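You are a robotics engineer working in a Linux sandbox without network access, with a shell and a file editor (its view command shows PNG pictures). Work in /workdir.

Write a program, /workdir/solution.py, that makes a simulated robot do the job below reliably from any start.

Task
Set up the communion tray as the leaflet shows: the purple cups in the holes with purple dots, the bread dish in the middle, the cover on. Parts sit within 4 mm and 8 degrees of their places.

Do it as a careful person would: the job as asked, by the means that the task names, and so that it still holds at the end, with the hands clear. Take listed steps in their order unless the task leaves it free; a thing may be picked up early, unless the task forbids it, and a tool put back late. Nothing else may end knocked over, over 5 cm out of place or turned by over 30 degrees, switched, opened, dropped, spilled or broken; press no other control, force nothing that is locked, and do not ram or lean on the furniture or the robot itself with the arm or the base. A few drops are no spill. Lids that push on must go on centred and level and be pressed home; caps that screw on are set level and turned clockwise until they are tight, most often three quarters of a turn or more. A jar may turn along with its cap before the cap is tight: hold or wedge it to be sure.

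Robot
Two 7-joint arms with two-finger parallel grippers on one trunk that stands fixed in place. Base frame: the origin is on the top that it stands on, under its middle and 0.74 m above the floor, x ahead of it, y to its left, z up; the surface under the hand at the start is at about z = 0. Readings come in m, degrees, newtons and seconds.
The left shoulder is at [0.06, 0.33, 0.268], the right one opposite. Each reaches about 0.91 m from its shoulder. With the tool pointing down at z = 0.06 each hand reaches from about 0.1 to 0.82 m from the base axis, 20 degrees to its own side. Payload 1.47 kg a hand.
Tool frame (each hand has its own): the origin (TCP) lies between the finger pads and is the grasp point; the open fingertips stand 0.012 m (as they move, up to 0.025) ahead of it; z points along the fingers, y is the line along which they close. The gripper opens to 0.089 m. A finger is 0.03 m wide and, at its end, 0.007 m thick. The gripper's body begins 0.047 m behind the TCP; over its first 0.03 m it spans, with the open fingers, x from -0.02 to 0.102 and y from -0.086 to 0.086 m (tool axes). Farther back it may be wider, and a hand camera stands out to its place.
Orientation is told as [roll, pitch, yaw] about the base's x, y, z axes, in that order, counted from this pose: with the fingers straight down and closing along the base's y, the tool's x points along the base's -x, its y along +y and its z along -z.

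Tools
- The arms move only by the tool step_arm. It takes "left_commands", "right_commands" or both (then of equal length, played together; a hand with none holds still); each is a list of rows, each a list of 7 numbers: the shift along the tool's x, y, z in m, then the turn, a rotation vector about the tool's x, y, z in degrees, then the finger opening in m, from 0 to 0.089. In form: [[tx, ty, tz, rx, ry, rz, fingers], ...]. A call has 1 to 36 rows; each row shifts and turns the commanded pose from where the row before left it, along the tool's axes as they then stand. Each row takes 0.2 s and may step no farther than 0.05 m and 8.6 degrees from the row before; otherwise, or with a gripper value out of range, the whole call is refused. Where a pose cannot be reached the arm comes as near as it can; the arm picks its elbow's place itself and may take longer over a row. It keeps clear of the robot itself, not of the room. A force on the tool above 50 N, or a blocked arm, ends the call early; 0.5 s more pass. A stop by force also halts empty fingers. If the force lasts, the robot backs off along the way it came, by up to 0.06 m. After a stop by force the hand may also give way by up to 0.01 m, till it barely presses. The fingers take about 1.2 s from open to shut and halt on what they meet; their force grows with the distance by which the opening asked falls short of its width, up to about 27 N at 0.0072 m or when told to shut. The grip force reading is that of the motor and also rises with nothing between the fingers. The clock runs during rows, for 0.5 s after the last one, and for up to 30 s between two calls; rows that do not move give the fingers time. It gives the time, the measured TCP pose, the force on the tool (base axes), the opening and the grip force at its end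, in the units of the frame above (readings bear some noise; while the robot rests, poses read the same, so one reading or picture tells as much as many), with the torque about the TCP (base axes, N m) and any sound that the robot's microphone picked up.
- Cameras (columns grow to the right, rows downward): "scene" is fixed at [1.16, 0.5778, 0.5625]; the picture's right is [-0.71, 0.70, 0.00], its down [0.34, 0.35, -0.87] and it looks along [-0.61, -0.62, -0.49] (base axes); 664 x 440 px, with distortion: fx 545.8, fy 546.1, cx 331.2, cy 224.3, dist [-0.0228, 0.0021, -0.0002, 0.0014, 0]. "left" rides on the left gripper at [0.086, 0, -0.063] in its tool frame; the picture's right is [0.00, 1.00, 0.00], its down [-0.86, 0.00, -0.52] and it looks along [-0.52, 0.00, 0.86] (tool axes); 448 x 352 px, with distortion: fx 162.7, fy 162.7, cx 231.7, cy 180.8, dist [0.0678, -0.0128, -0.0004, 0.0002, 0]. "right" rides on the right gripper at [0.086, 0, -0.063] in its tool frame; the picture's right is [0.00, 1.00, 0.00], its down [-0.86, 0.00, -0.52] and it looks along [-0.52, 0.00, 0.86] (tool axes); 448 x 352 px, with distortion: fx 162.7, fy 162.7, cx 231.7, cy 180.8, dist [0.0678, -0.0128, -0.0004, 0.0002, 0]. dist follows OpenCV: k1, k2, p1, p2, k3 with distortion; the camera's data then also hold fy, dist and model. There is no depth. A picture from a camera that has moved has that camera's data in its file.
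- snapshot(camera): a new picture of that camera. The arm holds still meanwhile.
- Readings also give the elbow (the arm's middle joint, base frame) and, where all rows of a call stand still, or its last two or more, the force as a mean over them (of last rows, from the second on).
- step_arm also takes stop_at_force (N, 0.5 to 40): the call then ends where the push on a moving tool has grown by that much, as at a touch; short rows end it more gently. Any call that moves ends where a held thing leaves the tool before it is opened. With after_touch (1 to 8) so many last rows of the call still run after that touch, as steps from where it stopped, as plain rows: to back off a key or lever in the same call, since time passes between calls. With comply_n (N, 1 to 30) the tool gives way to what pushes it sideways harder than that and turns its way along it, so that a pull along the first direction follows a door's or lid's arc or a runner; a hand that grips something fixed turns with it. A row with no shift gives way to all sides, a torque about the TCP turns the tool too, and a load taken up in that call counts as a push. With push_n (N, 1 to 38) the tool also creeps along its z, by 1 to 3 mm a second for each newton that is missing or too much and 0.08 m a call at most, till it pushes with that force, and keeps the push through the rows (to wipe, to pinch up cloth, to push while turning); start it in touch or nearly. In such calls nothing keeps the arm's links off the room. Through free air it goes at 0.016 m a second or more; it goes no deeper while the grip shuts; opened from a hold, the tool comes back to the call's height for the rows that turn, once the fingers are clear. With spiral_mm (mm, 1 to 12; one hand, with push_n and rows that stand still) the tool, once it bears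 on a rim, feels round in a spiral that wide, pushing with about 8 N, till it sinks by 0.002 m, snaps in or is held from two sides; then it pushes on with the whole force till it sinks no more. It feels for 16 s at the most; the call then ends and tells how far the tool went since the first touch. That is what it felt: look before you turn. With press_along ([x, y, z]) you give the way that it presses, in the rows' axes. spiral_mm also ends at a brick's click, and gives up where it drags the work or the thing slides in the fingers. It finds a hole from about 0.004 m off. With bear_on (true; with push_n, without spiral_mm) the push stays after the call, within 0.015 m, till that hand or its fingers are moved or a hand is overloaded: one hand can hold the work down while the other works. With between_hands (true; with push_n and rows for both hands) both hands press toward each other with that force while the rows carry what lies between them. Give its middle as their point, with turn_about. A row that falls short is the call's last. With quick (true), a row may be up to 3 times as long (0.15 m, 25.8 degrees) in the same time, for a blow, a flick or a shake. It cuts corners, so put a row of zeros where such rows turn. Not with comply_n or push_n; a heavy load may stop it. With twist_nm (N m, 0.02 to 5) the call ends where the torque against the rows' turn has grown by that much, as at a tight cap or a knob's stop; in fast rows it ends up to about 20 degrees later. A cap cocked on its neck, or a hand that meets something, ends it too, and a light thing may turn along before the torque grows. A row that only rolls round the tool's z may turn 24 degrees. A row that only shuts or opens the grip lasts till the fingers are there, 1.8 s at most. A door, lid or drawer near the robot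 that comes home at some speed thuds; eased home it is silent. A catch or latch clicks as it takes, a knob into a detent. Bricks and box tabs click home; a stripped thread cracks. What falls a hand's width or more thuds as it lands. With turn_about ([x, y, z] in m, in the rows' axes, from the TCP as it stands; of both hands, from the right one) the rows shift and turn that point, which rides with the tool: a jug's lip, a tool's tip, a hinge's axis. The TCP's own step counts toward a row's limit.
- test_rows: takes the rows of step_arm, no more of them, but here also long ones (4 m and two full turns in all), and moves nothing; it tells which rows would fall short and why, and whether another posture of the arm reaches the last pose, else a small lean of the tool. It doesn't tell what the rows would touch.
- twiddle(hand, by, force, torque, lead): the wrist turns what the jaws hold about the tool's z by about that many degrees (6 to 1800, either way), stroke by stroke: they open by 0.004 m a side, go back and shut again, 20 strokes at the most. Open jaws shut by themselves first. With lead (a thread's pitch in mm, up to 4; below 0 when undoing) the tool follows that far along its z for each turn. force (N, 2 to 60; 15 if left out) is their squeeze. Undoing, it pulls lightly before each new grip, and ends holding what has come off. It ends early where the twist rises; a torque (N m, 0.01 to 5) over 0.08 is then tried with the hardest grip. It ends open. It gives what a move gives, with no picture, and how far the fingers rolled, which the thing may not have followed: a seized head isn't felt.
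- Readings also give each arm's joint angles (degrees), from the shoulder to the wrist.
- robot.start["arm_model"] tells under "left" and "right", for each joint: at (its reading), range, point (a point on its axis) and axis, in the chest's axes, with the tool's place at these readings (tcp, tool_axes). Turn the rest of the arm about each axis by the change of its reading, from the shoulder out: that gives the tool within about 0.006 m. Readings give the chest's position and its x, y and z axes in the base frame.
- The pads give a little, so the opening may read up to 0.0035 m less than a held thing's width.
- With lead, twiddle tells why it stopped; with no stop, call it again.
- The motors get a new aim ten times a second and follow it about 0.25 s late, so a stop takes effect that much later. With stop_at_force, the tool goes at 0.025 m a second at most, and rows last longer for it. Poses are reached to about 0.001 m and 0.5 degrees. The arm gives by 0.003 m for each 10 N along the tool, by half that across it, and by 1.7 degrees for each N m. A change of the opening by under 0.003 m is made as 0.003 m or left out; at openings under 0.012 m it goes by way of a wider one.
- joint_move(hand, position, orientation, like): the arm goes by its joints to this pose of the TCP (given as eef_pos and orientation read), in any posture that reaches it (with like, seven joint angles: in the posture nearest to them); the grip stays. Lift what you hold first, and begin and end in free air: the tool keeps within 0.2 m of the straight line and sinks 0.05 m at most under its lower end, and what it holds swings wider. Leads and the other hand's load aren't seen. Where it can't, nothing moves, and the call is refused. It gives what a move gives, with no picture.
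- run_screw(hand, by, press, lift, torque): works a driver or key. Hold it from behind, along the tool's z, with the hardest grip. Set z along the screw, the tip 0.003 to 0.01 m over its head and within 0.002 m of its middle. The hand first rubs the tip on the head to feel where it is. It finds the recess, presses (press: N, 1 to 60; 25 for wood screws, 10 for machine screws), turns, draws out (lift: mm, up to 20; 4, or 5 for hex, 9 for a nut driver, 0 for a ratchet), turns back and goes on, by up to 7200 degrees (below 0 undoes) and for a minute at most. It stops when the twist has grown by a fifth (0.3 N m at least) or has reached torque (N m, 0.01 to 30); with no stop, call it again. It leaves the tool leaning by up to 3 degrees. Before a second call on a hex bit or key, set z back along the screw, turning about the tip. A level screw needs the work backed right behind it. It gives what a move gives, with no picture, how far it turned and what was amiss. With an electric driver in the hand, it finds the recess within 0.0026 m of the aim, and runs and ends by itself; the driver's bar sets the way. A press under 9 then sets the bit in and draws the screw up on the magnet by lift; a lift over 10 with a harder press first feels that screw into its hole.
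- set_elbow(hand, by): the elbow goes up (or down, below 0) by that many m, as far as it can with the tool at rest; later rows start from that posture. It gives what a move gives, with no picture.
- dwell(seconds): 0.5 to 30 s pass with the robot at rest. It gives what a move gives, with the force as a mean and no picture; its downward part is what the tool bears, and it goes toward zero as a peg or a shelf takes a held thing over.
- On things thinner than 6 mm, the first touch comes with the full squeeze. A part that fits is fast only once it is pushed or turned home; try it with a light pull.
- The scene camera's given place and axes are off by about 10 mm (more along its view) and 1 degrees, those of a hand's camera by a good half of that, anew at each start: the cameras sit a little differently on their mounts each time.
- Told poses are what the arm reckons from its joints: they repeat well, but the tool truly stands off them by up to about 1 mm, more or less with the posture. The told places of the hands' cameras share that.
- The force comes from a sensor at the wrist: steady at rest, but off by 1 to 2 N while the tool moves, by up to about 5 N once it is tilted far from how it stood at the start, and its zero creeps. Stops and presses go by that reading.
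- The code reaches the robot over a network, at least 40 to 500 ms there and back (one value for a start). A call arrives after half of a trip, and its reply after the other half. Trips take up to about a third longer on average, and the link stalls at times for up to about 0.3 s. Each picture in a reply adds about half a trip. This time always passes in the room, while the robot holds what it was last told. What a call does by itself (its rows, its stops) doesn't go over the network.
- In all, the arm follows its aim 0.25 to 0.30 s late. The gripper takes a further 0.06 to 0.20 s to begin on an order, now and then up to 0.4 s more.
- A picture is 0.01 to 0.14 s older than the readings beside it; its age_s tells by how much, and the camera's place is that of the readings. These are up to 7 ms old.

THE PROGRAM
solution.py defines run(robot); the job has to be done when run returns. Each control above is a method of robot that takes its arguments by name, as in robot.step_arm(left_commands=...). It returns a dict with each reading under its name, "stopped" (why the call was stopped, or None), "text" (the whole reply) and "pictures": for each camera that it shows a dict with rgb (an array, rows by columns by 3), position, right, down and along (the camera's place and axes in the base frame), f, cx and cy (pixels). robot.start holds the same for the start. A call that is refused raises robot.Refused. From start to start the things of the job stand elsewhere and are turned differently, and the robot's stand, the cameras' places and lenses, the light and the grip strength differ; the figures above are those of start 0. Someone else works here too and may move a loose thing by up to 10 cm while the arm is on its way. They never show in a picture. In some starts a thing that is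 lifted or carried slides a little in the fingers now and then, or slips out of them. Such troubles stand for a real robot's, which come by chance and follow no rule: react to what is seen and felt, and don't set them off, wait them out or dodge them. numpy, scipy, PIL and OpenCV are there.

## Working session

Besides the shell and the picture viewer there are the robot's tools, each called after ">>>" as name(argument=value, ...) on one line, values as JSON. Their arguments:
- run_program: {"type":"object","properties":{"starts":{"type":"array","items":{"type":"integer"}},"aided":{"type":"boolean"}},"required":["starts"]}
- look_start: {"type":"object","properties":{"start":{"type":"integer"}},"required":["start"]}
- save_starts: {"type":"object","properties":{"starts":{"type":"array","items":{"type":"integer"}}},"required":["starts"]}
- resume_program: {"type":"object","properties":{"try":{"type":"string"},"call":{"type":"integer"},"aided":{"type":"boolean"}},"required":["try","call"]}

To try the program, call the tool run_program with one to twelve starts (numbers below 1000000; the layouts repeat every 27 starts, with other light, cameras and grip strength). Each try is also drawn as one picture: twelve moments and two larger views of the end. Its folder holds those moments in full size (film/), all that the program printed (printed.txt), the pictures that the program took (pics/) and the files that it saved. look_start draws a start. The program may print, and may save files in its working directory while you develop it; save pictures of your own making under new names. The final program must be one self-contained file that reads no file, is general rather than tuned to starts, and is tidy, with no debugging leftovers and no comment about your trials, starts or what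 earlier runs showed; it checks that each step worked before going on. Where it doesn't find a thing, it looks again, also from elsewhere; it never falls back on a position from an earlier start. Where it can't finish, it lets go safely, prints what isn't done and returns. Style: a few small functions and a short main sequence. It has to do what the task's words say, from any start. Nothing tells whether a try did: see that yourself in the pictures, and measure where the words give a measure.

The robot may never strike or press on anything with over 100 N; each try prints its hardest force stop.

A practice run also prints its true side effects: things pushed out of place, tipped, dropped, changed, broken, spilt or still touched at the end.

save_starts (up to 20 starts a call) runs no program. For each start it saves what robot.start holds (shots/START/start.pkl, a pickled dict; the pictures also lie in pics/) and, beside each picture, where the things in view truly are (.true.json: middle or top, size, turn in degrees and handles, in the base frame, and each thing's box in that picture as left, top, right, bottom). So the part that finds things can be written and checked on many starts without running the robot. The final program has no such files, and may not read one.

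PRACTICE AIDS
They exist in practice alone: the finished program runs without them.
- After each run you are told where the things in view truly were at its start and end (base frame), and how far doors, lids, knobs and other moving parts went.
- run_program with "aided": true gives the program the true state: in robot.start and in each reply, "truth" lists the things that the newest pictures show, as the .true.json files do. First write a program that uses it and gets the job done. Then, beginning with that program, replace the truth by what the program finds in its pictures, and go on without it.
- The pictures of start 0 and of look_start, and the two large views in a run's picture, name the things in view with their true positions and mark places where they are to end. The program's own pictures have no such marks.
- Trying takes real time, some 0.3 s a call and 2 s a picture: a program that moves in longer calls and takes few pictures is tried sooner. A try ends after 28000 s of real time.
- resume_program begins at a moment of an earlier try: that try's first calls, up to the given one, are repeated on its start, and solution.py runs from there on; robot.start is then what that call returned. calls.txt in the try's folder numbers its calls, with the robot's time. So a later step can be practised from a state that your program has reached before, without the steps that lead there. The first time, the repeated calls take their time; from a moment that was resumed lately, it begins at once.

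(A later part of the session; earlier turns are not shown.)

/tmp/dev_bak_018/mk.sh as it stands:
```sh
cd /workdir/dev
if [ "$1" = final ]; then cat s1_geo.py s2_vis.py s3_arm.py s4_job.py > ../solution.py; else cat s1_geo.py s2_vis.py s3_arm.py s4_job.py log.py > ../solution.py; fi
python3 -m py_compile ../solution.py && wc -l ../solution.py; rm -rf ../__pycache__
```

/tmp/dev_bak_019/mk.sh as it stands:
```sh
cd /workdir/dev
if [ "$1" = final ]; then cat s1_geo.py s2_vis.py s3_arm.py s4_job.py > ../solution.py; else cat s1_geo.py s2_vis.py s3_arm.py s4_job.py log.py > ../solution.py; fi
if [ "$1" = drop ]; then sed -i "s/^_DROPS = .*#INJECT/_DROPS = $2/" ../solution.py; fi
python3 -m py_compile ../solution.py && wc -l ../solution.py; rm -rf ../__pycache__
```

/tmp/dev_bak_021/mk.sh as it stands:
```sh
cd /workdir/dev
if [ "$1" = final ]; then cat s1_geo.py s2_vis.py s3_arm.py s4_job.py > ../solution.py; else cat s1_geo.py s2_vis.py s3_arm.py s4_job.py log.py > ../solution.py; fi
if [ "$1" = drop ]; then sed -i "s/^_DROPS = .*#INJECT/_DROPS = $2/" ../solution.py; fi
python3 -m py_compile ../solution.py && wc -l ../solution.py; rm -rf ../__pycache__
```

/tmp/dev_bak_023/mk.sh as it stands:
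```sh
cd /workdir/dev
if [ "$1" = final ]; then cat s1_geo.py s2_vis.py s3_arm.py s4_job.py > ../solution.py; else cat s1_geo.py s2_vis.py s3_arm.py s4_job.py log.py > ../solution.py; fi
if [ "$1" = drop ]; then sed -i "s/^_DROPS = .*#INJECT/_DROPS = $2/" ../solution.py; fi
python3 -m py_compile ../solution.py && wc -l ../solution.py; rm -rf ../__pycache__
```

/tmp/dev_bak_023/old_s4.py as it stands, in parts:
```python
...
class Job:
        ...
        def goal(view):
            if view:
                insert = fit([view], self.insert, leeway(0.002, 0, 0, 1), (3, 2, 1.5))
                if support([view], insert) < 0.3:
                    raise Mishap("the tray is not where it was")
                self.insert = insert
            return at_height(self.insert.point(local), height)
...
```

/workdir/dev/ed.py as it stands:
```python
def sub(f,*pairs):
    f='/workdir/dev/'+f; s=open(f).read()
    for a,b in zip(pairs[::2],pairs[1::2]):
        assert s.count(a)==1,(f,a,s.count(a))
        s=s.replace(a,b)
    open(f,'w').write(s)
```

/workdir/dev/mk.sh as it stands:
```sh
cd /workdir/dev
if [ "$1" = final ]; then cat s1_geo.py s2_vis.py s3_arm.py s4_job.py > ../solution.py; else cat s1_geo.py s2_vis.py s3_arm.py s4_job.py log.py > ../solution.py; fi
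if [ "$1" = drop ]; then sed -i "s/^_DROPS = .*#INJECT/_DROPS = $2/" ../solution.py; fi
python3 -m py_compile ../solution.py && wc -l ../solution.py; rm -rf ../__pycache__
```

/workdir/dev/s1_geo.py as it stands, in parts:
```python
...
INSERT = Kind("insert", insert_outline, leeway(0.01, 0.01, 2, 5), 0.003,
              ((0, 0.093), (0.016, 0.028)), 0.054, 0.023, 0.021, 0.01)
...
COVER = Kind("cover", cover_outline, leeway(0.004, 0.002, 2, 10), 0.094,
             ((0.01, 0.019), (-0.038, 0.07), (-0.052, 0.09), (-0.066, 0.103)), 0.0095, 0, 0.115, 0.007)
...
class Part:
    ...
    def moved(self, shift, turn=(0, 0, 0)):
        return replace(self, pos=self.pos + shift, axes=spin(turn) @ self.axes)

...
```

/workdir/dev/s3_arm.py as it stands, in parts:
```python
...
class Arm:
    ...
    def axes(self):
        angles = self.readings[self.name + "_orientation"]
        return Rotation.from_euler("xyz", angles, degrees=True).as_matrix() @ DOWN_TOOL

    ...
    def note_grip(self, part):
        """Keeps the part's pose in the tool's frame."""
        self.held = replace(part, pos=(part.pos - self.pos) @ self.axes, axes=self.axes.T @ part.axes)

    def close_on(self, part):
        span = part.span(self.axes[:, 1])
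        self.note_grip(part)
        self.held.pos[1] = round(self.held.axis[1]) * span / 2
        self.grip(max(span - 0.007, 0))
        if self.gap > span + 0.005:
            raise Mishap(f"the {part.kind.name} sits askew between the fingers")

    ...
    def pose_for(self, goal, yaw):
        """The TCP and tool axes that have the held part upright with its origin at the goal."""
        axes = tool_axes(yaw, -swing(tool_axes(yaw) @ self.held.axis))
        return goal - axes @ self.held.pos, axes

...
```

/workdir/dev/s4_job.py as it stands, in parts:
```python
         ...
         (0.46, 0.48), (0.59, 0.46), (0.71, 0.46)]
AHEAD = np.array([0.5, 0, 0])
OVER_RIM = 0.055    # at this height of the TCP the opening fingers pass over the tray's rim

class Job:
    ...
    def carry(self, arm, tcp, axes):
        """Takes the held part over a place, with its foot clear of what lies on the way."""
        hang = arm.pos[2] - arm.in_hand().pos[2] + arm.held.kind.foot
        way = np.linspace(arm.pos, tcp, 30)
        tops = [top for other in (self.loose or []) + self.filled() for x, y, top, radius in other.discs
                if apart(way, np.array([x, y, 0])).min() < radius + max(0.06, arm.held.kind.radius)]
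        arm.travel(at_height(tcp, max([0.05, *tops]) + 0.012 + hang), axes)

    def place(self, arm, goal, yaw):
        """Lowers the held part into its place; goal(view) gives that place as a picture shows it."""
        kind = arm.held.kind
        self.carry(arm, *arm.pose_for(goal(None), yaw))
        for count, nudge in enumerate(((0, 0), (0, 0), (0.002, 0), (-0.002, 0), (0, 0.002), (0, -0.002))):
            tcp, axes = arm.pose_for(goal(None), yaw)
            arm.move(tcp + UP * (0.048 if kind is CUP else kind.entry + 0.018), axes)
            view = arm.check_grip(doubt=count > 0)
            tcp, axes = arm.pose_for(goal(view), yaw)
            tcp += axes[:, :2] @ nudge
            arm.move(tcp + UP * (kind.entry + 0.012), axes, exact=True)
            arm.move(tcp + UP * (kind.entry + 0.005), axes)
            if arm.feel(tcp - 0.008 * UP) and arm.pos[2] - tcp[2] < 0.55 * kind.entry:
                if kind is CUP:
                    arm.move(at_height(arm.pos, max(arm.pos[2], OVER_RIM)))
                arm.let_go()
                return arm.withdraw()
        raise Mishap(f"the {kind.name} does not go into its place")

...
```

```bash
cd /workdir; cat dev/s2_vis.py
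```

```text
# ---------------------------------------------------------------- pictures

def told_axes(picture):
    return np.column_stack([picture["right"], picture["down"], picture["along"]])


def sample(image, uv):
    flat = np.clip(uv, -9, 9999).reshape(-1, 2).astype(np.float32)
    padded = np.zeros((len(flat) // 512 * 512 + 512, 2), np.float32)
    padded[:len(flat)] = flat
    out = cv2.remap(image, padded.reshape(-1, 512, 2), None, cv2.INTER_LINEAR, borderMode=cv2.BORDER_REPLICATE)
    return out.reshape(len(padded), -1)[:len(flat)].reshape(*uv.shape[:-1], *image.shape[2:])


def edge_directions(tone):
    """Per pixel the doubled angle of the gradient as a vector, of length near 1 on a clear edge."""
    gx, gy = (cv2.Sobel(tone, cv2.CV_32F, dx, 1 - dx, scale=0.125) for dx in (1, 0))
    xx, yy, xy = (np.einsum("...i,...i", a, b) for a, b in ((gx, gx), (gy, gy), (gx, gy)))
    return np.dstack([xx - yy, 2 * xy]) / (xx + yy + 0.035 ** 2)[..., None]


def doubled(normal):
    x, y = normal[..., 0], normal[..., 1]
    return np.stack([x * x - y * y, 2 * x * y], -1)


class View:
    """One picture of a hand's camera. The mount is the camera's offset from the TCP and its twist."""

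    def __init__(self, arm, picture):
        self.arm, self.picture = arm, picture
        self.tcp, self.tool, self.gap, self.told = arm.pos, arm.axes, arm.gap, told_axes(picture)
        rgb = picture["rgb"].astype(np.float32)
        self.tone = cv2.GaussianBlur(np.log(rgb + 30), (0, 0), 0.7)
        self.grain = edge_directions(self.tone)
        soft = np.log(cv2.GaussianBlur(rgb, (0, 0), 1.0) + 8)
        self.hue = np.dstack([soft[..., 0] - soft[..., 1], soft[..., 2] - soft[..., 1]])
        self.place(arm.mount)

    def place(self, mount):
        self.eye, self.axes = self.tcp + self.told @ mount[:3], self.told @ spin(mount[3:])

    def project(self, points):
        local = (points - self.eye) @ self.axes
        depth = np.maximum(local[..., 2], 1e-3)
        x, y = local[..., 0] / depth, local[..., 1] / depth
        p = self.picture
        k1, k2, p1, p2 = p["dist"][:4]
        r2 = np.minimum(x * x + y * y, 4)
        gain = 1 + k1 * r2 + k2 * r2 * r2
        return np.stack([p["f"] * (x * gain + 2 * p1 * x * y + p2 * (r2 + 2 * x * x)) + p["cx"],
                         p["fy"] * (y * gain + 2 * p2 * x * y + p1 * (r2 + 2 * y * y)) + p["cy"]], -1)

    def shows(self, points, uv):
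        """Which points lie in the picture and not behind the fingers."""
        rows, columns = self.tone.shape[:2]
        inside = (uv[..., 0] > 3) & (uv[..., 0] < columns - 4) & (uv[..., 1] > 3) & (uv[..., 1] < rows - 60)
        eye, ray = (self.eye - self.tcp) @ self.tool, (points - self.eye) @ self.tool
        share = np.minimum((eye[0] - 0.015) / np.maximum(-ray[..., 0], 1e-6), 1)
        crossing = eye + share[..., None] * ray
        beside = np.abs(crossing[..., 1]) > self.gap / 2 * np.where(ray[..., 2] < 0.11, 1, 0.6) - 0.001
        return inside & ~((share < 1) & (crossing[..., 2] < 0.028) & beside)

    def trace(self, part, lines):
        """Pixels, normals and weights of a part's outline; the weight is zero where it is out of sight."""
        points, tangents = part.point(lines[:, 0]), lines[:, 1] @ part.axes.T
        uv = self.project(points)
        along = unit(self.project(points + 1e-4 * tangents) - uv)
        foreshortening = length(np.cross(tangents, unit(points - self.eye)))
        return uv, along[:, ::-1] * [1, -1], foreshortening * self.shows(points, uv)

    def edges(self, part, reach):
        """Pairs the part's outline with the strongest edge within reach pixels across it."""
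        lines = part.lines(self.eye)
        uv, normal, weight = self.trace(part, lines)
        steps = np.arange(-reach - 0.5, reach + 0.6, 0.25)
        profile = sample(self.tone, uv[:, None] + steps[:, None] * normal[:, None])
        rise, steps = length(profile[:, 4:] - profile[:, :-4]), steps[2:-2]
        rise = ndimage.gaussian_filter1d(rise, 1.5, axis=1)
        peaks = rise * (rise == ndimage.maximum_filter1d(rise, 3, axis=1))
        peaks[:, [0, -1]] = 0
        best = (np.minimum(peaks, 0.25) * np.exp(-(steps / reach) ** 2)).argmax(1)
        weight = weight * np.clip(peaks[np.arange(len(uv)), best] / 0.05 - 0.4, 0, 1)
        return lines[:, 0], uv + steps[best, None] * normal, normal, weight


def support(views, part):
    """How well the pictures bear out the part's outline: near 0 for not at all, 1 at the best."""
    total, count = 0, 4
    for view in views:
        uv, normal, weight = view.trace(part, part.lines(view.eye))
        total += weight @ (sample(view.grain, uv) * doubled(normal)).sum(1)
        count += weight.sum()
    return total / count


def fit(views, part, slack, reaches=(4, 3, 2, 2, 1.5), frame=LEVEL, mount_slack=(0,) * 6):
    """Moves the part onto the edges in the pictures. The slack is the likely shift and turn in the frame's axes."""
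    scale = np.r_[slack, mount_slack]
    free, arm = np.diag(scale)[scale > 0], views[0].arm
    mount, state = arm.mount, np.zeros(len(free))

    def posed(state):
        change = state @ free
        if any(mount_slack):
            arm.mount = mount + change[7:]
            for view in views:
                view.place(arm.mount)
        return part.moved(frame @ change[:3], frame @ change[3:6])

    def misses(state):
        now = posed(state)
        return np.concatenate([((view.project(now.point(points)) - uv) * normal).sum(1) + (state @ free)[6]
                               for view, (points, uv, normal, _) in zip(views, pairs)])

    for reach in reaches:
        now = posed(state)
        pairs = [view.edges(now, reach) for view in views]
        miss, trust = misses(state), np.concatenate([pair[3] for pair in pairs])
        slopes = np.column_stack([misses(state + step) - miss for step in 0.01 * np.eye(len(free))]) / 0.01
        step = 0 * state
        for softness in (reach, reach / 2, reach / 3):
            weighted = slopes.T * trust / (1 + ((miss + slopes @ step) / softness) ** 2)
            step = -np.linalg.solve(weighted @ slopes + np.eye(len(free)), weighted @ miss + state)
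        state = state + step
    return posed(state)


def best_fit(views, starts, slack, reaches=(4, 3, 2, 2, 1.5), frame=LEVEL):
    return max((fit(views, start, slack, reaches, frame) for start in starts), key=lambda part: support(views, part))


def facing(views, part, count=4):
    """The views that show the part most nearly from above."""
    showing = [view for view in views if view.shows(part.middle, view.project(part.middle))]
    return sorted(showing, key=lambda view: apart(view.eye, part.middle))[:count] or views[:1]


def colour_at(views, points):
    """The colour that prevails at these points, or None where it is mixed or another."""
    red, blue = np.vstack([sample(view.hue, view.project(points)) - view.arm.grey for view in views]).T
    if np.mean((red > 0.06) & (blue > 0.2)) > 0.4:
        return "purple"
    if np.mean((red - blue > 0.5) & (red > 0)) > 0.4:
        return "gold"
    if np.mean((np.abs(red - blue + 0.05) < 0.17) & (np.abs(red + blue) < 0.18)) > 0.55:
        return "white"


def colour_of(views, part):
    """The colour of a lying part's wall, of the cover's cross, or of a standing part's inside."""
    if part.tilt > 45 or part.kind is COVER:
        rings = [circle(part.kind.width / 5, -depth, 8) for depth in (0.007, 0.018, 0.029)]
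    else:
        rings = [circle(share * part.kind.width, 0, 12) for share in (0.13, 0.26, 0.38)]
    return colour_at(views, part.point(np.vstack(rings)[:, 0]))


def credit(views, part):
    """The support, lessened for a cover without its cross and for a cup that lies on a white part of the table."""
    if part.kind is COVER:
        return (support(views, part) + support(views, part.drawn_as(cross_outline))) / 2
    around = part.point(-0.7 * part.kind.foot * UP) + circle(part.kind.radius + 0.012, 0, 24)[:, 0]
    lying = part.tilt > 45 and part.middle[2] < 0.026
    return support(views, part) - 0.2 * (lying and colour_at(views, around) == "white")


# ---------------------------------------------------------------- searching

CELL, LAYER, PAD = 0.0015, 0.004, 90
AROUND = np.vstack([0 * UP, heading(np.arange(0, 360, 60))])


class Map:
    """The pictures of one hand, laid over each other on level planes above the table."""

    def __init__(self, views, around=None):
        centres, reach = (np.array([view.eye for view in views]), 0.22) if around is None else (around[None], 0.13)
        low = np.maximum(centres.min(0) - reach, [0.28, -0.7, 0])
        high = np.minimum(centres.max(0) + reach, [0.84, 0.7, 1])
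        self.grid = np.dstack(np.mgrid[low[0]:high[0]:CELL, low[1]:high[1]:CELL, 0:1][..., 0])
        self.views, self.layers, self.ticks = views, {}, (self.grid[:, 0, 0], self.grid[0, :, 1])

    def blend(self, height, field_of):
        """The mean over the views of a field with two channels, on a level plane."""
        total, count = np.zeros((2, *self.grid.shape[:2], 2), np.float32)
        for view in self.views:
            near = np.ix_(*(np.abs(axis - eye) < 0.22 for axis, eye in zip(self.ticks, view.eye)))
            points = self.grid[near] + height * UP
            uv = view.project(points)
            weight = (view.shows(points, uv) * unit(view.eye - points)[..., 2] ** 4)[..., None]
            total[near] += weight * field_of(view, uv)
            count[near] += weight
        return total / (count + 0.1)

    def layer(self, index):
        """The directions of the edges on one level plane."""
        if index not in self.layers:
            field = self.blend(index * LAYER, lambda view, uv: edge_directions(sample(view.tone, uv)))
            self.layers[index] = [np.pad(plane, PAD) for plane in cv2.split(cv2.GaussianBlur(field, (0, 0), 0.8))]
        return self.layers[index]

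    def match(self, guess):
        """How well the guess's outline, seen from above, suits the edges at each place."""
        lines = guess.lines(10 * UP)
        points, tangents = guess.point(lines[:, 0]), lines[:, 1] @ guess.axes.T
        cells, directions = np.round(points / [CELL, CELL, LAYER]).astype(int), doubled(tangents[:, :2] * [1, -1])
        rows, columns = self.grid.shape[:2]
        total = np.zeros((rows, columns), np.float32)
        for (i, j, layer), direction in zip(cells + [PAD, PAD, 0], directions / length(directions).sum()):
            for plane, share in zip(self.layer(layer), direction):
                cv2.scaleAdd(plane[i:i + rows, j:j + columns], share, total, total)
        return total

    def spot(self, guesses, count, region=True):
        """The guesses, put at the places where they suit best."""
        scores = np.array([self.match(guess) for guess in guesses])
        best = scores.max(0)
        peaks = np.argwhere((best == ndimage.maximum_filter(best, 9)) & (best > 0.1) & region)
        peaks = sorted(map(tuple, peaks), key=lambda peak: -best[peak])[:count]
        return [guesses[scores[:, i, j].argmax()].moved(self.grid[i, j]) for i, j in peaks]

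    def ranked(self, parts):
        """The parts fitted to the pictures, each with its support, the best first."""
        fitted = [fit(facing(self.views, part), part, part.slack) for part in parts]
        return sorted(((credit(facing(self.views, part), part), part) for part in fitted), key=lambda pair: -pair[0])

    def nearby(self, guesses, reach):
        """The guesses, which stand at one place, shifted to where they suit best within this reach."""
        place = guesses[0].pos
        return self.spot([guess.moved(-place * FLAT) for guess in guesses], 4, apart(self.grid, place) < reach)

    def variants(self, part):
        """Poses close to that of the part. The cover is also rocked and turned to bring its cross onto edges."""
        if part.kind is not COVER:
            return [part.rocked(0.004 * way) if part.kind is DISH else part.moved(0.003 * way) for way in AROUND]
        crosses = [part.drawn_as(cross_outline).moved(0, turn * part.axis) for turn in range(0, 180, 15)]
        return ([replace(part, axes=cross.axes).rocked(cross.pos - part.pos) for cross in self.nearby(crosses, 0.02)]
                + [part.moved(0, 5 * way) for way in AROUND] + [part.moved(up * part.axis) for up in (-0.007, 0.007)])

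    def polished(self, part, score=-1):
        """The best fit, with its support, that can be reached by small changes of the part's pose."""
        better = self.ranked(self.variants(part))[0]
        return self.polished(*better[::-1]) if score + 0.02 < better[0] < 0.7 else better

    def open_ground(self, tray):
        """Places on the bare table and on the mats, each with its distance from anything else."""
        hue = cv2.GaussianBlur(self.blend(MAT / 2, lambda view, uv: sample(view.hue, uv)), (0, 0), 2)
        seen = self.blend(MAT / 2, lambda view, uv: 1.0)[..., 0] > 0.7
        hue -= np.median(hue[seen & (np.abs(apart(self.grid, tray.pos) - 0.12) < 0.01)], 0)
        for height, ground in ((0, length(hue) < 0.1), (MAT, hue[..., 0] < -0.25)):
            margins = ndimage.distance_transform_edt(np.pad(ground & seen, 1))[1:-1:7, 1:-1:7] * CELL
            wide = margins > 0.025
            yield from zip(self.grid[::7, ::7][wide] + height * UP, margins[wide])
```

```bash
cd /workdir; ls runs | tail -20; cat runs/023_start26/printed.txt | tail -30; tail -80 runs/023_start26/calls.txt | cut -c1-220; cat dev/log.py
```

```text
022_start9
023_start20
023_start21
023_start22
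023_start23
023_start24
023_start25
023_start26
024_start26
025_start26
026_start26
027_start26
028_start26
029_start26
030_start26
031_start26
032_start26
033_start26
034_start26
035_start26
Not as planned: the cup is not between the fingers.
Not as planned: the cup is not between the fingers.
The tray is set up.
547 854.3 s step_arm
548 855.9 s step_arm
549 857.3 s step_arm
550 857.5 s snapshot
551 860.7 s step_arm
552 861.0 s snapshot
553 862.4 s step_arm
554 862.6 s snapshot
555 866.6 s step_arm
556 868.0 s joint_move
557 869.2 s step_arm
558 869.5 s snapshot
559 870.6 s step_arm
560 873.0 s step_arm
561 875.4 s step_arm
562 876.6 s step_arm
563 879.8 s step_arm
564 880.8 s step_arm
565 881.1 s snapshot
566 882.2 s step_arm
567 883.3 s step_arm
568 885.6 s step_arm
569 887.2 s step_arm
570 888.6 s step_arm
571 888.8 s snapshot
572 892.3 s step_arm
573 894.5 s step_arm
574 894.7 s snapshot
575 897.0 s step_arm
576 897.3 s snapshot
577 903.0 s step_arm
578 903.3 s snapshot
579 905.7 s step_arm
580 905.9 s snapshot
581 910.4 s step_arm
582 910.7 s snapshot
583 912.4 s step_arm
584 912.6 s snapshot
585 915.4 s step_arm
586 915.6 s snapshot
587 920.1 s step_arm
588 920.4 s snapshot
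589 925.5 s step_arm
590 925.8 s snapshot
591 927.3 s step_arm
592 927.6 s snapshot
593 931.1 s step_arm
594 932.1 s step_arm
595 932.4 s snapshot
596 933.5 s step_arm
597 936.5 s step_arm
598 939.2 s step_arm
599 941.4 s step_arm
600 946.5 s step_arm
601 947.7 s step_arm
602 947.9 s snapshot
603 949.1 s step_arm
604 950.1 s step_arm
605 951.5 s step_arm
606 952.5 s step_arm
607 952.7 s snapshot
608 953.9 s step_arm
609 954.9 s step_arm
610 956.6 s step_arm
611 957.6 s step_arm
612 957.9 s snapshot
613 959.2 s step_arm
614 960.2 s step_arm
615 961.9 s step_arm
616 963.3 s step_arm
617 964.6 s step_arm
618 968.6 s step_arm
619 968.8 s snapshot
620 970.4 s step_arm
621 970.6 s snapshot
622 975.0 s step_arm
623 975.2 s snapshot
624 977.4 s step_arm
625 977.6 s snapshot
626 981.4 s step_arm


import pickle as _pk, sys as _sys, traceback as _tb, time as _time
_F = open('log.txt', 'w'); _LOG = []; _S = {'truth': [], 'clock': 0}
def _w(*a): print(f"{_S['clock']:6.1f} #{len(_LOG)}", *a, file=_F, flush=True)
def _near(p):
    T = [o for o in _S['truth'] if p.kind.name.split()[-1] in o['name'].split()[-1]]
    if not T: return ''
    o = min(T, key=lambda o: length(o['centre'] - p.middle))
    c = p.point(UP * {'cup':-.019,'bread dish':-.016,'tray':-.014,'insert':.0065,'cover':-.042}[p.kind.name])
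    return f" d{((c - o['centre']) * 1000).round(1)} t{o['tilt']} y{o['yaw']}" if length(c - o['centre']) < .03 else ' FALSE'
def _d(x):
    if isinstance(x, Part): return f"<{x.colour or ''} {x.kind.name} {x.middle.round(4)} t{x.tilt:.0f} b{bearing(x.axis if x.tilt > 20 else x.axes[:, 0]):.0f}{_near(x)}>"
    if isinstance(x, Arm): return x.name
    if isinstance(x, np.ndarray): return str(x.round(4)) if x.size < 7 else 'M'
    if isinstance(x, (list, tuple)): return '[' + ' '.join(map(_d, x[:16])) + ']'
    if isinstance(x, float): return f'{x:.3f}'
    if isinstance(x, View): return f'v{x.call}'
    return str(x) if isinstance(x, (int, str, bool, type(None))) else ''
class _Log:
    def __init__(s, robot):
        s.r = robot; s.start = robot.start; s.Refused = robot.Refused; _LOG.append(('start', {}, {a: b for a, b in robot.start.items() if a != 'pictures'})); s.known = list(robot.start.get('truth') or [])
    def __getattr__(s, name):
        def call(**k):
            out = getattr(s.r, name)(**k); _LOG.append((name, k, {a: b for a, b in out.items() if a not in ('pictures', 'text')})); _S['clock'] = out.get('clock', _S['clock'])
            if name == 'snapshot' and out.get('truth') is not None: _S['truth'] = out['truth']
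            if name == 'joint_move': _w('  joint_move', out[k['hand'] + '_joint angles'])
            if out.get('stopped') and 'as much as was asked' not in out['stopped']: _w('  STOP', out['stopped'][:150])
            if 'sound' in out.get('text', ''): _w('  SOUND', [l for l in out['text'].split('\n') if 'sound' in l])
            return out
        return call
def _wrap(owner, name, before=False, only=None):
    f = owner[name] if isinstance(owner, dict) else getattr(owner, name)
    def g(*a, **k):
        who = _sys._getframe(1).f_code.co_name
        if only and who not in only: return f(*a, **k)
        if before: _w(name, _d(a))
        r = f(*a, **k)
        if who == 'check_grip' and name == 'fit': _w('   prior', _near(a[1]))
        if not before: _w(' ', who + '.' + name, _d([x for x in a if isinstance(x, (Arm, list, np.ndarray)) and name != 'ranked'][:2]), '->', _d(r[:1] if name == 'ranked' else r))
        return r
    if isinstance(owner, dict): owner[name] = g
    else: setattr(owner, name, g)
_G = globals()
for _n in ('pick', 'place', 'shift', 'recover', 'put_back'): _wrap(Job, _n, True)
for _n in ('best_grasp',): _wrap(Job, _n, only=('pick',))
for _n in ('free_spot',): _wrap(Job, _n)
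_wrap(Map, 'polished', only=('find', 'inspect'))
_wrap(Job, 'sits')
_wrap(_G, 'calibrate')
_wrap(_G, 'fit', only=('check_grip', 'pick'))
_wrap(_G, 'best_fit', only=('check_grip', 'follow'))
_snap, _feel, _grip, _move, _survey, _holes, _init = Arm.snap, Arm.feel, Arm.grip, Arm.move, Job.survey, Job.check_holes, Mishap.__init__
def _snap2(s):
    _LOG.append(('mount', s.name, (s.mount, s.grey))); v = _snap(s); v.call = len(_LOG) - 1; return v
def _feel2(s, pos, force=3):
    r = _feel(s, pos, force); _w('  feel', r, ((s.pos - pos) * 1000).round(1), 'z', s.pos[2]); return r
def _grip2(s, o):
    try: _grip(s, o)
    finally: _w('  grip', round(o, 4), s.gap, s.readings[s.name + '_finger_force'], s.readings[s.name + '_ft_force'])
def _move2(s, pos, axes=None, **k):
    try: _move(s, pos, axes, **k)
    finally:
        j = s.readings[s.name + '_joint angles']
        if length(s.pos - pos) > .004 or abs(j[2]) > 80 or abs(j[4]) > 100 or abs(j[6]) > 168 or (s.side < 0 and j[1] > 47): _w('  MOVE', s.name, pos.round(3), ((s.pos - pos) * 1000).round(1), j)
def _survey2(s):
    _S['s0'] = len(_LOG); _survey(s); r = s.loose
    if True:
        keep = _S['truth']; _S['truth'] = [o for c in _LOG[-140:] if c[0] == 'snapshot' for o in c[2].get('truth') or []]
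        _w('survey\n' + '\n'.join('           ' + _d(p) for p in r))
        T = {}
        for o in [o for c in _LOG[_S['s0']:] if c[0] == 'snapshot' for o in c[2].get('truth') or []]:
            if any(k in o['name'] for k in ('n cup', 'dish', 'cover')): T[o['name'], tuple(np.round(o['centre'], 2))] = o
        for o in T.values():
            if not any(length(p.middle - o['centre']) < .012 for p in r + s.filled()): _w('MISSED', o['name'], o['centre'], o['tilt'], 'from tray', apart(np.array(o['centre']), s.tray.pos).round(3))
        _S['truth'] = keep
    return r
def _holes2(s, views, holes):
    r = _holes(s, views, holes); _w('  holes', len(s.filled()), _S.pop('sup', None), *([_d(s.insert), _d(s.tray)] if len(holes) > 1 else []), 'MISFITS ' + _d(r) if r else ''); return r
_occ = occupant
def occupant(views, seat):
    r = _occ(views, seat); _S.setdefault('sup', []).append(f'{r[0]:.2f}{r[1].colour[0]}'); return r
_sup = support
def support(views, part):
    r = _sup(views, part)
    if _sys._getframe(1).f_code.co_name in ('pick', 'follow'): _w('    support', round(r, 2))
    return r
def _init2(s, *a):
    _init(s, *a); _w('MISHAP', *a)
Arm.snap, Arm.feel, Arm.grip, Arm.move, Job.survey, Job.check_holes, Mishap.__init__ = _snap2, _feel2, _grip2, _move2, _survey2, _holes2, _init2
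_strays = Job.strays
def _strays2(s, arm):
    t = _time.process_time(); r = _strays(s, arm); _w('  strays', round(_time.process_time() - t, 1), _d(sorted(r, key=lambda p: -p[0])[:3])); return r
Job.strays = _strays2
_DROPS = {}  #INJECT
_carry = Job.carry
def _carry2(s, arm, tcp, axes):
    kind = arm.held.kind; rng = _S.setdefault('rng', np.random.default_rng(int(abs(s.tray.pos).sum() * 1e6)))
    key = arm.held.colour if kind is CUP else kind.name; chance, left = _DROPS.get(key, (0, 0))
    if _sys._getframe(1).f_code.co_name != 'place' or left <= 0 or rng.random() > chance: return _carry(s, arm, tcp, axes)
    _DROPS[key] = chance, left - 1
    def travel(pos, axes):
        arm.rise(pos[2]); rows = arm.rows(pos, axes, 0.04); stride = length(pos - arm.pos) / len(rows)
        d = rng.uniform(0, .2 if kind in (INSERT, COVER) else .11); k = int(np.clip(len(rows) - d / stride, 0, len(rows) - 1))
        for r in rows[k:]: r[6] = arm.gap + .015
        arm.held = None; arm.step(rows[:k + 3]); arm.grip(arm.opening); _w('INJECTED', kind.name, round(d, 3))
        raise Mishap('dropped')
    arm.travel = travel
    try: _carry(s, arm, tcp, axes)
    finally: del arm.travel
Job.carry = _carry2
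_run = run
def run(robot):
    L = _Log(robot)
    try:
        _run(L)
    except Exception:
        _w(_tb.format_exc()); raise
    finally:
        import resource; _w('cpu', _time.process_time(), 'MB', resource.getrusage(0).ru_maxrss // 1000)
        _pk.dump(_LOG, open('log.pkl', 'wb'))
```

```bash
cd /workdir/dev; python3 - <<'EOF'
from ed import sub
sub('s3_arm.py', '''        span = part.span(self.axes[:, 1])
        self.note_grip(part)
''', '''        """Shuts the fingers on the part. They centre it, and they set the insert and the cover square to them."""
        closing, span = self.axes[:, 1], part.span(self.axes[:, 1])
        squaring = np.degrees(np.cross(closing, part.axis) * (closing @ part.axis))
        self.note_grip(part.moved(0, squaring) if part.kind in (INSERT, COVER) else part)
''')
sub('s4_job.py', '''        """Lowers the held part into its place; goal(view) gives that place as a picture shows it."""
        kind = arm.held.kind
        self.carry(arm, *arm.pose_for(goal(None), yaw))
        for count, nudge in enumerate(((0, 0), (0, 0), (0.002, 0), (-0.002, 0), (0, 0.002), (0, -0.002))):
''', '''        """Lowers the held part into its place; goal(view) gives that place as a picture shows it.

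        The cover hides the cups and could upset them unseen, so it gets a single try.
        """
        kind = arm.held.kind
        self.carry(arm, *arm.pose_for(goal(None), yaw))
        for count, nudge in enumerate(NUDGES[:1] if kind is COVER else NUDGES):
''')
sub('s4_job.py', '''AHEAD = np.array([0.5, 0, 0])
''', '''NUDGES = [(0, 0), (0, 0), (0.002, 0), (-0.002, 0), (0, 0.002), (0, -0.002)]
AHEAD = np.array([0.5, 0, 0])
''')
EOF
python3 - <<'EOF'
import numpy as np
from scipy.spatial.transform import Rotation as R
a=np.array([0.03,0.08,1.]);a/=np.linalg.norm(a);c=np.array([0,1.,0])
t=np.degrees(np.cross(c,a)*(c@a))
print(R.from_rotvec(t,degrees=True).apply(a))
EOF
cd /workdir; grep -n "cover" runs/022_start*/log.txt | grep -i "check_grip\|pick\|prior" | cut -c1-200 | head -40; sh dev/mk.sh
```

```text
[2.99865074e-02 3.38275295e-04 9.99550246e-01]
runs/022_start13/log.txt:354: 766.8 #729 pick [ left <gold cover [0.4421 0.2845 0.0551] t1 b5 d[1.2 0.5 2.1] t0 y5.0>]
runs/022_start13/log.txt:357: 774.0 #739   pick.fit [[v731 v734 v738]] -> <gold cover [0.442  0.2844 0.0555] t1 b7 d[1.1 0.4 2.5] t0 y5.0>
runs/022_start13/log.txt:364: 785.0 #747   check_grip.fit [[v746] M] -> <gold cover [ 0.4645 -0.0065  0.095 ] t1 b-89 d[-0.5  0.6  4. ] t1 y-90.0>
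runs/022_start14/log.txt:346: 782.3 #764 pick [ left <gold cover [0.4422 0.3234 0.0555] t1 b88 d[1.3 0.3 2.5] t0 y-92.0>]
runs/022_start14/log.txt:349: 791.9 #774   pick.fit [[v766 v769 v773]] -> <gold cover [0.4421 0.3235 0.0547] t0 b88 d[1.1 0.5 1.7] t0 y-92.0>
runs/022_start14/log.txt:356: 804.6 #782   check_grip.fit [[v781] M] -> <gold cover [ 0.5118 -0.0308  0.089 ] t1 b-90 d[0.8 1.3 2. ] t0 y90.0>
runs/022_start15/log.txt:467:1440.9 #1089 pick [ left <gold cover [0.452  0.2424 0.0547] t1 b94 d[ 0.1 -0.6  1.7] t0 y92.0>]
runs/022_start15/log.txt:470:1453.4 #1099   pick.fit [[v1091 v1094 v1098]] -> <gold cover [0.4515 0.2429 0.054 ] t0 b92 d[-0.5 -0.1  1. ] t0 y92.0>
runs/022_start15/log.txt:477:1465.9 #1107   check_grip.fit [[v1106] M] -> <gold cover [ 0.5355 -0.0271  0.0921] t0 b90 d[0.5 0.9 1.1] t0 y90.0>
runs/022_start2/log.txt:328: 717.7 #738 pick [ left <gold cover [0.4458 0.2544 0.0539] t1 b87 d[-0.1 -0.6  0.9] t0 y87.0>]
runs/022_start2/log.txt:331: 727.5 #748   pick.fit [[v740 v743 v747]] -> <gold cover [0.4459 0.2541 0.0537] t1 b87 d[-0.1 -0.9  0.7] t0 y87.0>
runs/022_start2/log.txt:338: 740.5 #756   check_grip.fit [[v755] M] -> <gold cover [ 0.5176 -0.0263  0.0932] t0 b-90 d[-0.3  1.7  1.2] t1 y-90.0>
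runs/022_start5/log.txt:311: 873.8 #661 pick [ left <gold cover [0.4448 0.1784 0.0543] t1 b8 d[ 0.9 -1.6  1.3] t0 y-174.0>]
runs/022_start5/log.txt:314: 885.2 #671   pick.fit [[v663 v666 v670]] -> <gold cover [0.4445 0.179  0.0542] t1 b7 d[ 0.6 -1.   1.2] t0 y-174.0>
runs/022_start5/log.txt:321: 898.5 #679   check_grip.fit [[v678] M] -> <gold cover [ 0.5202 -0.0548  0.093 ] t1 b-91 d[ 0.3 -0.7  2. ] t1 y90.0>
runs/022_start7/log.txt:290: 772.8 #621 pick [ left <gold cover [0.4455 0.306  0.0542] t1 b89 d[-0.4 -1.   1.2] t0 y88.0>]
runs/022_start7/log.txt:293: 786.2 #631   pick.fit [[v623 v626 v630]] -> <gold cover [0.4452 0.3063 0.054 ] t1 b89 d[-0.7 -0.6  1. ] t0 y88.0>
runs/022_start7/log.txt:300: 801.5 #639   check_grip.fit [[v638] M] -> <gold cover [ 0.5387 -0.0388  0.0945] t1 b-90 d[-0.2  0.3  2.5] t1 y-90.0>
runs/022_start9/log.txt:267: 561.7 #537 pick [ left <gold cover [0.4617 0.1891 0.0538] t1 b90 d[-0.2  1.1  0.8] t0 y90.0>]
runs/022_start9/log.txt:270: 571.4 #547   pick.fit [[v539 v542 v546]] -> <gold cover [0.4614 0.1893 0.0534] t1 b91 d[-0.6  1.3  0.4] t0 y90.0>
runs/022_start9/log.txt:277: 582.1 #555   check_grip.fit [[v554] M] -> <gold cover [ 0.4495 -0.0759  0.0943] t1 b92 d[0.5 0.1 2.3] t0 y90.0>
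1316 ../solution.py
```

>>> run_program(starts=[26,8,1,21], aided=true)

```text
start 26: the program ran to its end; ended at 989 s after 629 calls; force stops 0; side effects: none; picture: runs/036_start26/film.png
truly, at the start (base frame, m): communion tray middle [0.446, -0.035, 0.014], turned 3.0 degrees; cup insert middle [0.43, -0.4, 0.015], turned -93.0 degrees; communion cup middle [0.653, -0.26, 0.025], turned 92.0 degrees; communion cup middle [0.651, -0.193, 0.025], turned 92.0 degrees; communion cup middle [0.703, -0.32, 0.013], turned 123.0 degrees; communion cup middle [0.564, -0.281, 0.025], turned 3.0 degrees; communion cup middle [0.587, -0.195, 0.025], turned 92.0 degrees; communion cup middle [0.45, -0.249, 0.025], turned 87.0 degrees; communion cup middle [0.664, 0.351, 0.025], turned -90.0 degrees; communion cup middle [0.603, 0.375, 0.025], turned -73.0 degrees; communion cup middle [0.676, 0.162, 0.025], turned 83.0 degrees; communion cup middle [0.589, 0.149, 0.025], turned 93.0 degrees; communion cup middle [0.586, 0.216, 0.025], turned 93.0 degrees; communion cup middle [0.584, 0.318, 0.025], turned 139.0 degrees; bread dish middle [0.678, -0.44, 0.02], turned -82.0 degrees; tray cover middle [0.405, 0.328, 0.057], turned -105.0 degrees
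truly, at the end (base frame, m): communion tray middle [0.446, -0.035, 0.014], turned 3.0 degrees; tray cover middle [0.446, -0.036, 0.073], turned 90.0 degrees; drain board middle [0.514, -0.297, 0.003], turned 92.0 degrees; drain board middle [0.508, 0.246, 0.003], turned 93.0 degrees
Not as planned: the cup is not between the fingers.
Not as planned: the bread dish is not between the fingers.
The tray is set up.

start 8: the program ran to its end; ended at 742 s after 493 calls; force stops 0; side effects: none; picture: runs/036_start8/film.png
truly, at the start (base frame, m): communion tray middle [0.444, -0.017, 0.014], turned 90.0 degrees; cup insert middle [0.463, -0.298, 0.015], turned 90.0 degrees; communion cup middle [0.539, -0.469, 0.019], turned -97.0 degrees; communion cup middle [0.679, -0.266, 0.025], turned 56.0 degrees; communion cup middle [0.628, -0.336, 0.025], turned -171.0 degrees; communion cup middle [0.489, -0.423, 0.025], turned -172.0 degrees; communion cup middle [0.615, -0.212, 0.025], turned -1.0 degrees; communion cup middle [0.601, -0.265, 0.025], turned 90.0 degrees; communion cup middle [0.652, 0.324, 0.025], turned 66.0 degrees; communion cup middle [0.665, 0.138, 0.025], turned 90.0 degrees; communion cup middle [0.496, 0.156, 0.025], turned 62.0 degrees; communion cup middle [0.601, 0.138, 0.025], turned 90.0 degrees; communion cup middle [0.601, 0.205, 0.025], turned 90.0 degrees; communion cup middle [0.601, 0.271, 0.025], turned 90.0 degrees; bread dish middle [0.657, -0.45, 0.019], turned 35.0 degrees; tray cover middle [0.424, 0.303, 0.058], turned 178.0 degrees
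truly, at the end (base frame, m): communion tray middle [0.444, -0.017, 0.014], turned 90.0 degrees; tray cover middle [0.443, -0.019, 0.073], turned 90.0 degrees; drain board middle [0.525, -0.298, 0.003], turned 90.0 degrees; drain board middle [0.525, 0.238, 0.003], turned 90.0 degrees
Not as planned: the cup is not where it was.
The tray is set up.

start 1: the program ran to its end; ended at 763 s after 519 calls; force stops 0; side effects: none; picture: runs/036_start1/film.png
truly, at the start (base frame, m): communion tray middle [0.529, -0.011, 0.014], turned 99.0 degrees; cup insert middle [0.463, -0.298, 0.015], turned 90.0 degrees; communion cup middle [0.665, -0.265, 0.025], turned 90.0 degrees; communion cup middle [0.689, -0.195, 0.025], turned -161.0 degrees; communion cup middle [0.61, -0.33, 0.025], turned 66.0 degrees; communion cup middle [0.529, -0.463, 0.013], turned -9.0 degrees; communion cup middle [0.601, -0.198, 0.025], turned 90.0 degrees; communion cup middle [0.601, -0.265, 0.025], turned 90.0 degrees; communion cup middle [0.666, 0.287, 0.025], turned 89.0 degrees; communion cup middle [0.64, 0.148, 0.025], turned 29.0 degrees; communion cup middle [0.662, 0.353, 0.025], turned -157.0 degrees; communion cup middle [0.669, 0.215, 0.025], turned -32.0 degrees; communion cup middle [0.601, 0.222, 0.025], turned 89.0 degrees; communion cup middle [0.602, 0.288, 0.025], turned 89.0 degrees; bread dish middle [0.644, -0.426, 0.022], turned -61.0 degrees; tray cover middle [0.426, 0.34, 0.057], turned 75.0 degrees
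truly, at the end (base frame, m): communion tray middle [0.529, -0.01, 0.014], turned 99.0 degrees; tray cover middle [0.53, -0.011, 0.073], turned -90.0 degrees; drain board middle [0.525, -0.298, 0.003], turned 90.0 degrees; drain board middle [0.526, 0.257, 0.003], turned 89.0 degrees
Not as planned: the cup is not where it was.
The tray is set up.

start 21: the program ran to its end; ended at 687 s after 524 calls; force stops 0; side effects: none; picture: runs/036_start21/film.png
truly, at the start (base frame, m): communion tray middle [0.495, -0.025, 0.014], turned 171.0 degrees; cup insert middle [0.463, -0.298, 0.015], turned 90.0 degrees; communion cup middle [0.652, -0.322, 0.025], turned 148.0 degrees; communion cup middle [0.675, -0.24, 0.025], turned -177.0 degrees; communion cup middle [0.586, -0.466, 0.019], turned -76.0 degrees; communion cup middle [0.604, -0.38, 0.025], turned 5.0 degrees; communion cup middle [0.601, -0.198, 0.025], turned 90.0 degrees; communion cup middle [0.52, -0.429, 0.025], turned -47.0 degrees; communion cup middle [0.62, 0.345, 0.025], turned -80.0 degrees; communion cup middle [0.508, 0.157, 0.025], turned 48.0 degrees; communion cup middle [0.665, 0.205, 0.025], turned 90.0 degrees; communion cup middle [0.601, 0.138, 0.025], turned 90.0 degrees; communion cup middle [0.573, 0.212, 0.025], turned 109.0 degrees; communion cup middle [0.609, 0.296, 0.025], turned -92.0 degrees; bread dish middle [0.672, -0.43, 0.022], turned 87.0 degrees; tray cover middle [0.416, 0.303, 0.057], turned 91.0 degrees
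truly, at the end (base frame, m): communion tray middle [0.495, -0.025, 0.014], turned 171.0 degrees; tray cover middle [0.495, -0.026, 0.073], turned -90.0 degrees; drain board middle [0.525, -0.298, 0.003], turned 90.0 degrees; drain board middle [0.525, 0.238, 0.003], turned 90.0 degrees
Not as planned: the insert is not where it was.
Not as planned: the bread dish is not between the fingers.
The tray is set up.
```

```bash
cd /workdir; python3 dev/fin.py 036; for s in 26 8 1 21; do echo == $s; grep -n -A14 "pick \[ left <gold cover" runs/036_start$s/log.txt | cut -c1-170; grep -n "MISHAP\|STOP" runs/036_start$s/log.txt | cut -c1-150; done
```

```text
s/036_start1 12 cups off 2.3 tilt 0 z 0.023 | dish [('1.4', 0, 0.037)] | insert 89.0 1.0 | cover -90.0 0 1.4
/036_start21 12 cups off 2.2 tilt 0 z 0.023 | dish [('1.4', 0, 0.037)] | insert 90.0 1.0 | cover -90.0 0 1.0
/036_start26 12 cups off 1.7 tilt 0 z 0.023 | dish [('1.0', 0, 0.037)] | insert -90.0 0.0 | cover 90.0 0 1.0
s/036_start8 12 cups off 2.4 tilt 0 z 0.023 | dish [('1.0', 0, 0.037)] | insert 90.0 1.4 | cover 90.0 0 2.2
== 26
348: 941.4 #792 pick [ left <gold cover [0.4044 0.3271 0.0548] t2 b77 d[-0.6 -0.7  2.8] t3 y-105.0>]
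349- 947.8 #798   inspect.polished [] -> [0.670 <gold cover [0.4041 0.3273 0.0543] t3 b75 d[-0.9 -0.5  2.3] t3 y-105.0>]
350- 947.8 #798   pick.best_grasp [left] -> [0.012 [0.4038 0.3294 0.1013] M]
351- 952.7 #802   pick.fit [[v794 v797 v801]] -> <gold cover [0.4035 0.3271 0.0527] t3 b75 d[-1.6 -0.7  0.7] t3 y-105.0>
352- 952.7 #802     support 0.69
353- 952.7 #802     support 0.67
354- 956.9 #804   feel False [-0.1  1.  -0.4] z 0.0992
355- 958.7 #805   grip 0.0025 0.01 19.3 [0.7, 0.4, 1.5]
356- 958.7 #805 place [ left  90]
357- 966.4 #810    prior  d[-0.6  1.3  1. ] t2 y90.0
358- 966.4 #810   check_grip.fit [[v809] M] -> <gold cover [ 0.4439 -0.0354  0.0946] t2 b-91 d[-1.   0.8  1.6] t2 y90.0>
359- 970.5 #813   feel True [-0.1  0.3  8.9] z 0.1149
360- 972.1 #814   grip 0.0216 0.0215 0.0 [0.0, 0.2, 0.4]
361- 978.3 #821   find.polished [] -> [0.732 <gold cover [ 0.444  -0.0364  0.0683] t1 b90 d[-1.9 -0.3  0.3] t0 y90.0>]
362- 978.3 #821   find.polished [] -> [0.730 <gold cover [ 0.444  -0.0364  0.0684] t1 b90 d[-1.8 -0.4  0.4] t0 y90.0>]
238: 549.3 #478   STOP stopped in row 6 (right hand): the held thing left the tool; the commanded pose is now the measured one
239: 549.3 #478 MISHAP the cup is not between the fingers
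312: 773.9 #655   STOP stopped in row 8 (right hand): the held thing left the tool; the commanded pose is now the measured one
313: 773.9 #655 MISHAP the bread dish is not between the fingers
== 8
285: 696.9 #616 pick [ left <gold cover [0.4198 0.3039 0.0524] t2 b-2 d[-4.   1.  -0.6] t3 y178.0>]
286- 702.9 #622   inspect.polished [] -> [0.557 <gold cover [0.424  0.3025 0.0536] t2 b-2 d[-0.1 -0.3  0.5] t3 y178.0>]
287- 702.9 #622   pick.best_grasp [left] -> [0.012 [0.4232 0.3043 0.1005] M]
288- 706.8 #626   pick.fit [[v618 v621 v625]] -> <gold cover [0.4241 0.3026 0.0537] t2 b-2 d[-0.  -0.2  0.7] t3 y178.0>
289- 706.8 #626     support 0.76
290- 706.8 #626     support 0.66
291- 710.9 #628   feel False [ 0.2 -0.9  0.7] z 0.1013
292- 712.7 #629   grip 0.0025 0.01 19.3 [0.0, -0.1, 0.5]
293- 712.7 #629 place [ left  90]
294- 719.2 #634    prior  d[ 0.3 -1.6  0.6] t1 y90.0
295- 719.2 #634   check_grip.fit [[v633] M] -> <gold cover [ 0.443  -0.0141  0.0927] t1 b-91 d[ 0.   0.9 -0.3] t1 y90.0>
296- 723.3 #637   feel True [-1.   0.6  8.9] z 0.1175
297- 724.9 #638   grip 0.0216 0.0216 0.1 [-0.4, -0.5, 0.0]
298- 731.1 #645   find.polished [] -> [0.725 <gold cover [ 0.4427 -0.0189  0.0682] t1 b90 d[-0.2  0.1  0.2] t0 y90.0>]
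299- 731.1 #645   find.polished [] -> [0.727 <gold cover [ 0.4427 -0.0189  0.0681] t1 b90 d[-0.2  0.1  0.1] t0 y90.0>]
184: 441.3 #392 MISHAP the cup is not where it was
== 1
311: 714.7 #646 pick [ left <gold cover [0.4273 0.34   0.0546] t2 b75 d[1.3 0.1 2.6] t3 y75.0>]
312- 720.0 #652   inspect.polished [] -> [0.609 <gold cover [0.4277 0.3408 0.0543] t3 b74 d[1.6 1.  2.3] t3 y75.0>]
313- 720.0 #652   pick.best_grasp [left] -> [0.012 [0.4273 0.3431 0.1012] M]
314- 724.8 #656   pick.fit [[v648 v651 v655]] -> <gold cover [0.4271 0.3402 0.0527] t3 b74 d[1.  0.4 0.7] t3 y75.0>
315- 724.8 #656     support 0.71
316- 724.8 #656     support 0.69
317- 729.0 #658   feel False [-1.  -0.1 -0.7] z 0.099
318- 730.7 #659   grip 0.0025 0.0099 19.5 [1.0, 0.1, 2.0]
319- 730.7 #659 place [ left  90]
320- 739.0 #664    prior  d[ 0.4 -0.8  8.5] t1 y-90.0
321- 739.0 #664   check_grip.fit [[v663] M] -> <gold cover [ 0.5294 -0.0099  0.0873] t1 b-90 d[0.3 0.2 2.3] t1 y-90.0>
322- 743.6 #667   feel True [ 0.  -0.6 10.1] z 0.1226
323- 745.2 #668   grip 0.0216 0.0215 0.0 [0.0, -0.6, 0.5]
324- 752.1 #675   find.polished [] -> [0.742 <gold cover [ 0.5304 -0.0113  0.0685] t1 b90 d[ 0.4 -0.3  0.5] t0 y-90.0>]
325- 752.1 #675   find.polished [] -> [0.742 <gold cover [ 0.5304 -0.0113  0.0686] t1 b90 d[ 0.4 -0.3  0.6] t0 y-90.0>]
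62: 206.2 #190 MISHAP the cup is not where it was
== 21
309: 644.3 #657 pick [ left <gold cover [0.416  0.3026 0.0562] t2 b90 d[-0.  -0.3  4.1] t3 y91.0>]
310- 649.5 #663   inspect.polished [] -> [0.608 <gold cover [0.4162 0.3025 0.0563] t2 b90 d[ 0.2 -0.3  4.3] t3 y91.0>]
311- 649.5 #663   pick.best_grasp [left] -> [0.012 [0.4158 0.3039 0.1033] M]
312- 654.0 #667   pick.fit [[v659 v662 v666]] -> <gold cover [0.4155 0.3029 0.054 ] t3 b90 d[-0.7  0.1  2. ] t3 y91.0>
313- 654.0 #667     support 0.66
314- 654.0 #667     support 0.65
315- 657.9 #669   feel False [-0.4  0.2 -0.6] z 0.1003
316- 659.5 #670   grip 0.0025 0.0095 13.9 [0.2, 0.6, 0.3]
317- 659.5 #670 place [ left  90]
318- 667.1 #675    prior  d[ 0.5 -0.7  1.5] t2 y-90.0
319- 667.1 #675   check_grip.fit [[v674] M] -> <gold cover [ 0.4953 -0.0254  0.0923] t1 b-90 d[ 0.3 -0.4  1.3] t2 y-90.0>
320- 670.5 #678   feel True [ 0.3 -0.8  9.2] z 0.1158
321- 671.7 #679   grip 0.0215 0.0215 0.1 [0.1, -0.1, 0.0]
322- 677.1 #686   find.polished [] -> [0.740 <gold cover [ 0.4953 -0.0251  0.0692] t1 b89 d[0.3 0.9 1.2] t0 y-90.0>]
323- 677.1 #686   find.polished [] -> [0.732 <gold cover [ 0.4953 -0.025   0.0694] t1 b89 d[0.4 1.1 1.4] t0 y-90.0>]
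14:  50.8 #52 MISHAP the insert is not where it was
268: 513.2 #532   STOP stopped in row 7 (right hand): the held thing left the tool; the commanded pose is now the measured one
269: 513.2 #532 MISHAP the bread dish is not between the fingers
```

```bash
cd /workdir; sh dev/mk.sh final; cp solution.py /tmp/final_v2.py; rm -rf /tmp/dev_bak_036; cp -r dev /tmp/dev_bak_036; awk 'length>120' solution.py | wc -l; python3 -m pyflakes solution.py 2>&1 | head; grep -n "open(\|truth\|pickle" solution.py; python3 -c "print([(s,s%27) for s in (1025,1001,1004,1007,1010,1013,1016)])"
```

```text
1195 ../solution.py
0
python3.13: No module named pyflakes
[(1025, 26), (1001, 2), (1004, 5), (1007, 8), (1010, 11), (1013, 14), (1016, 17)]
```

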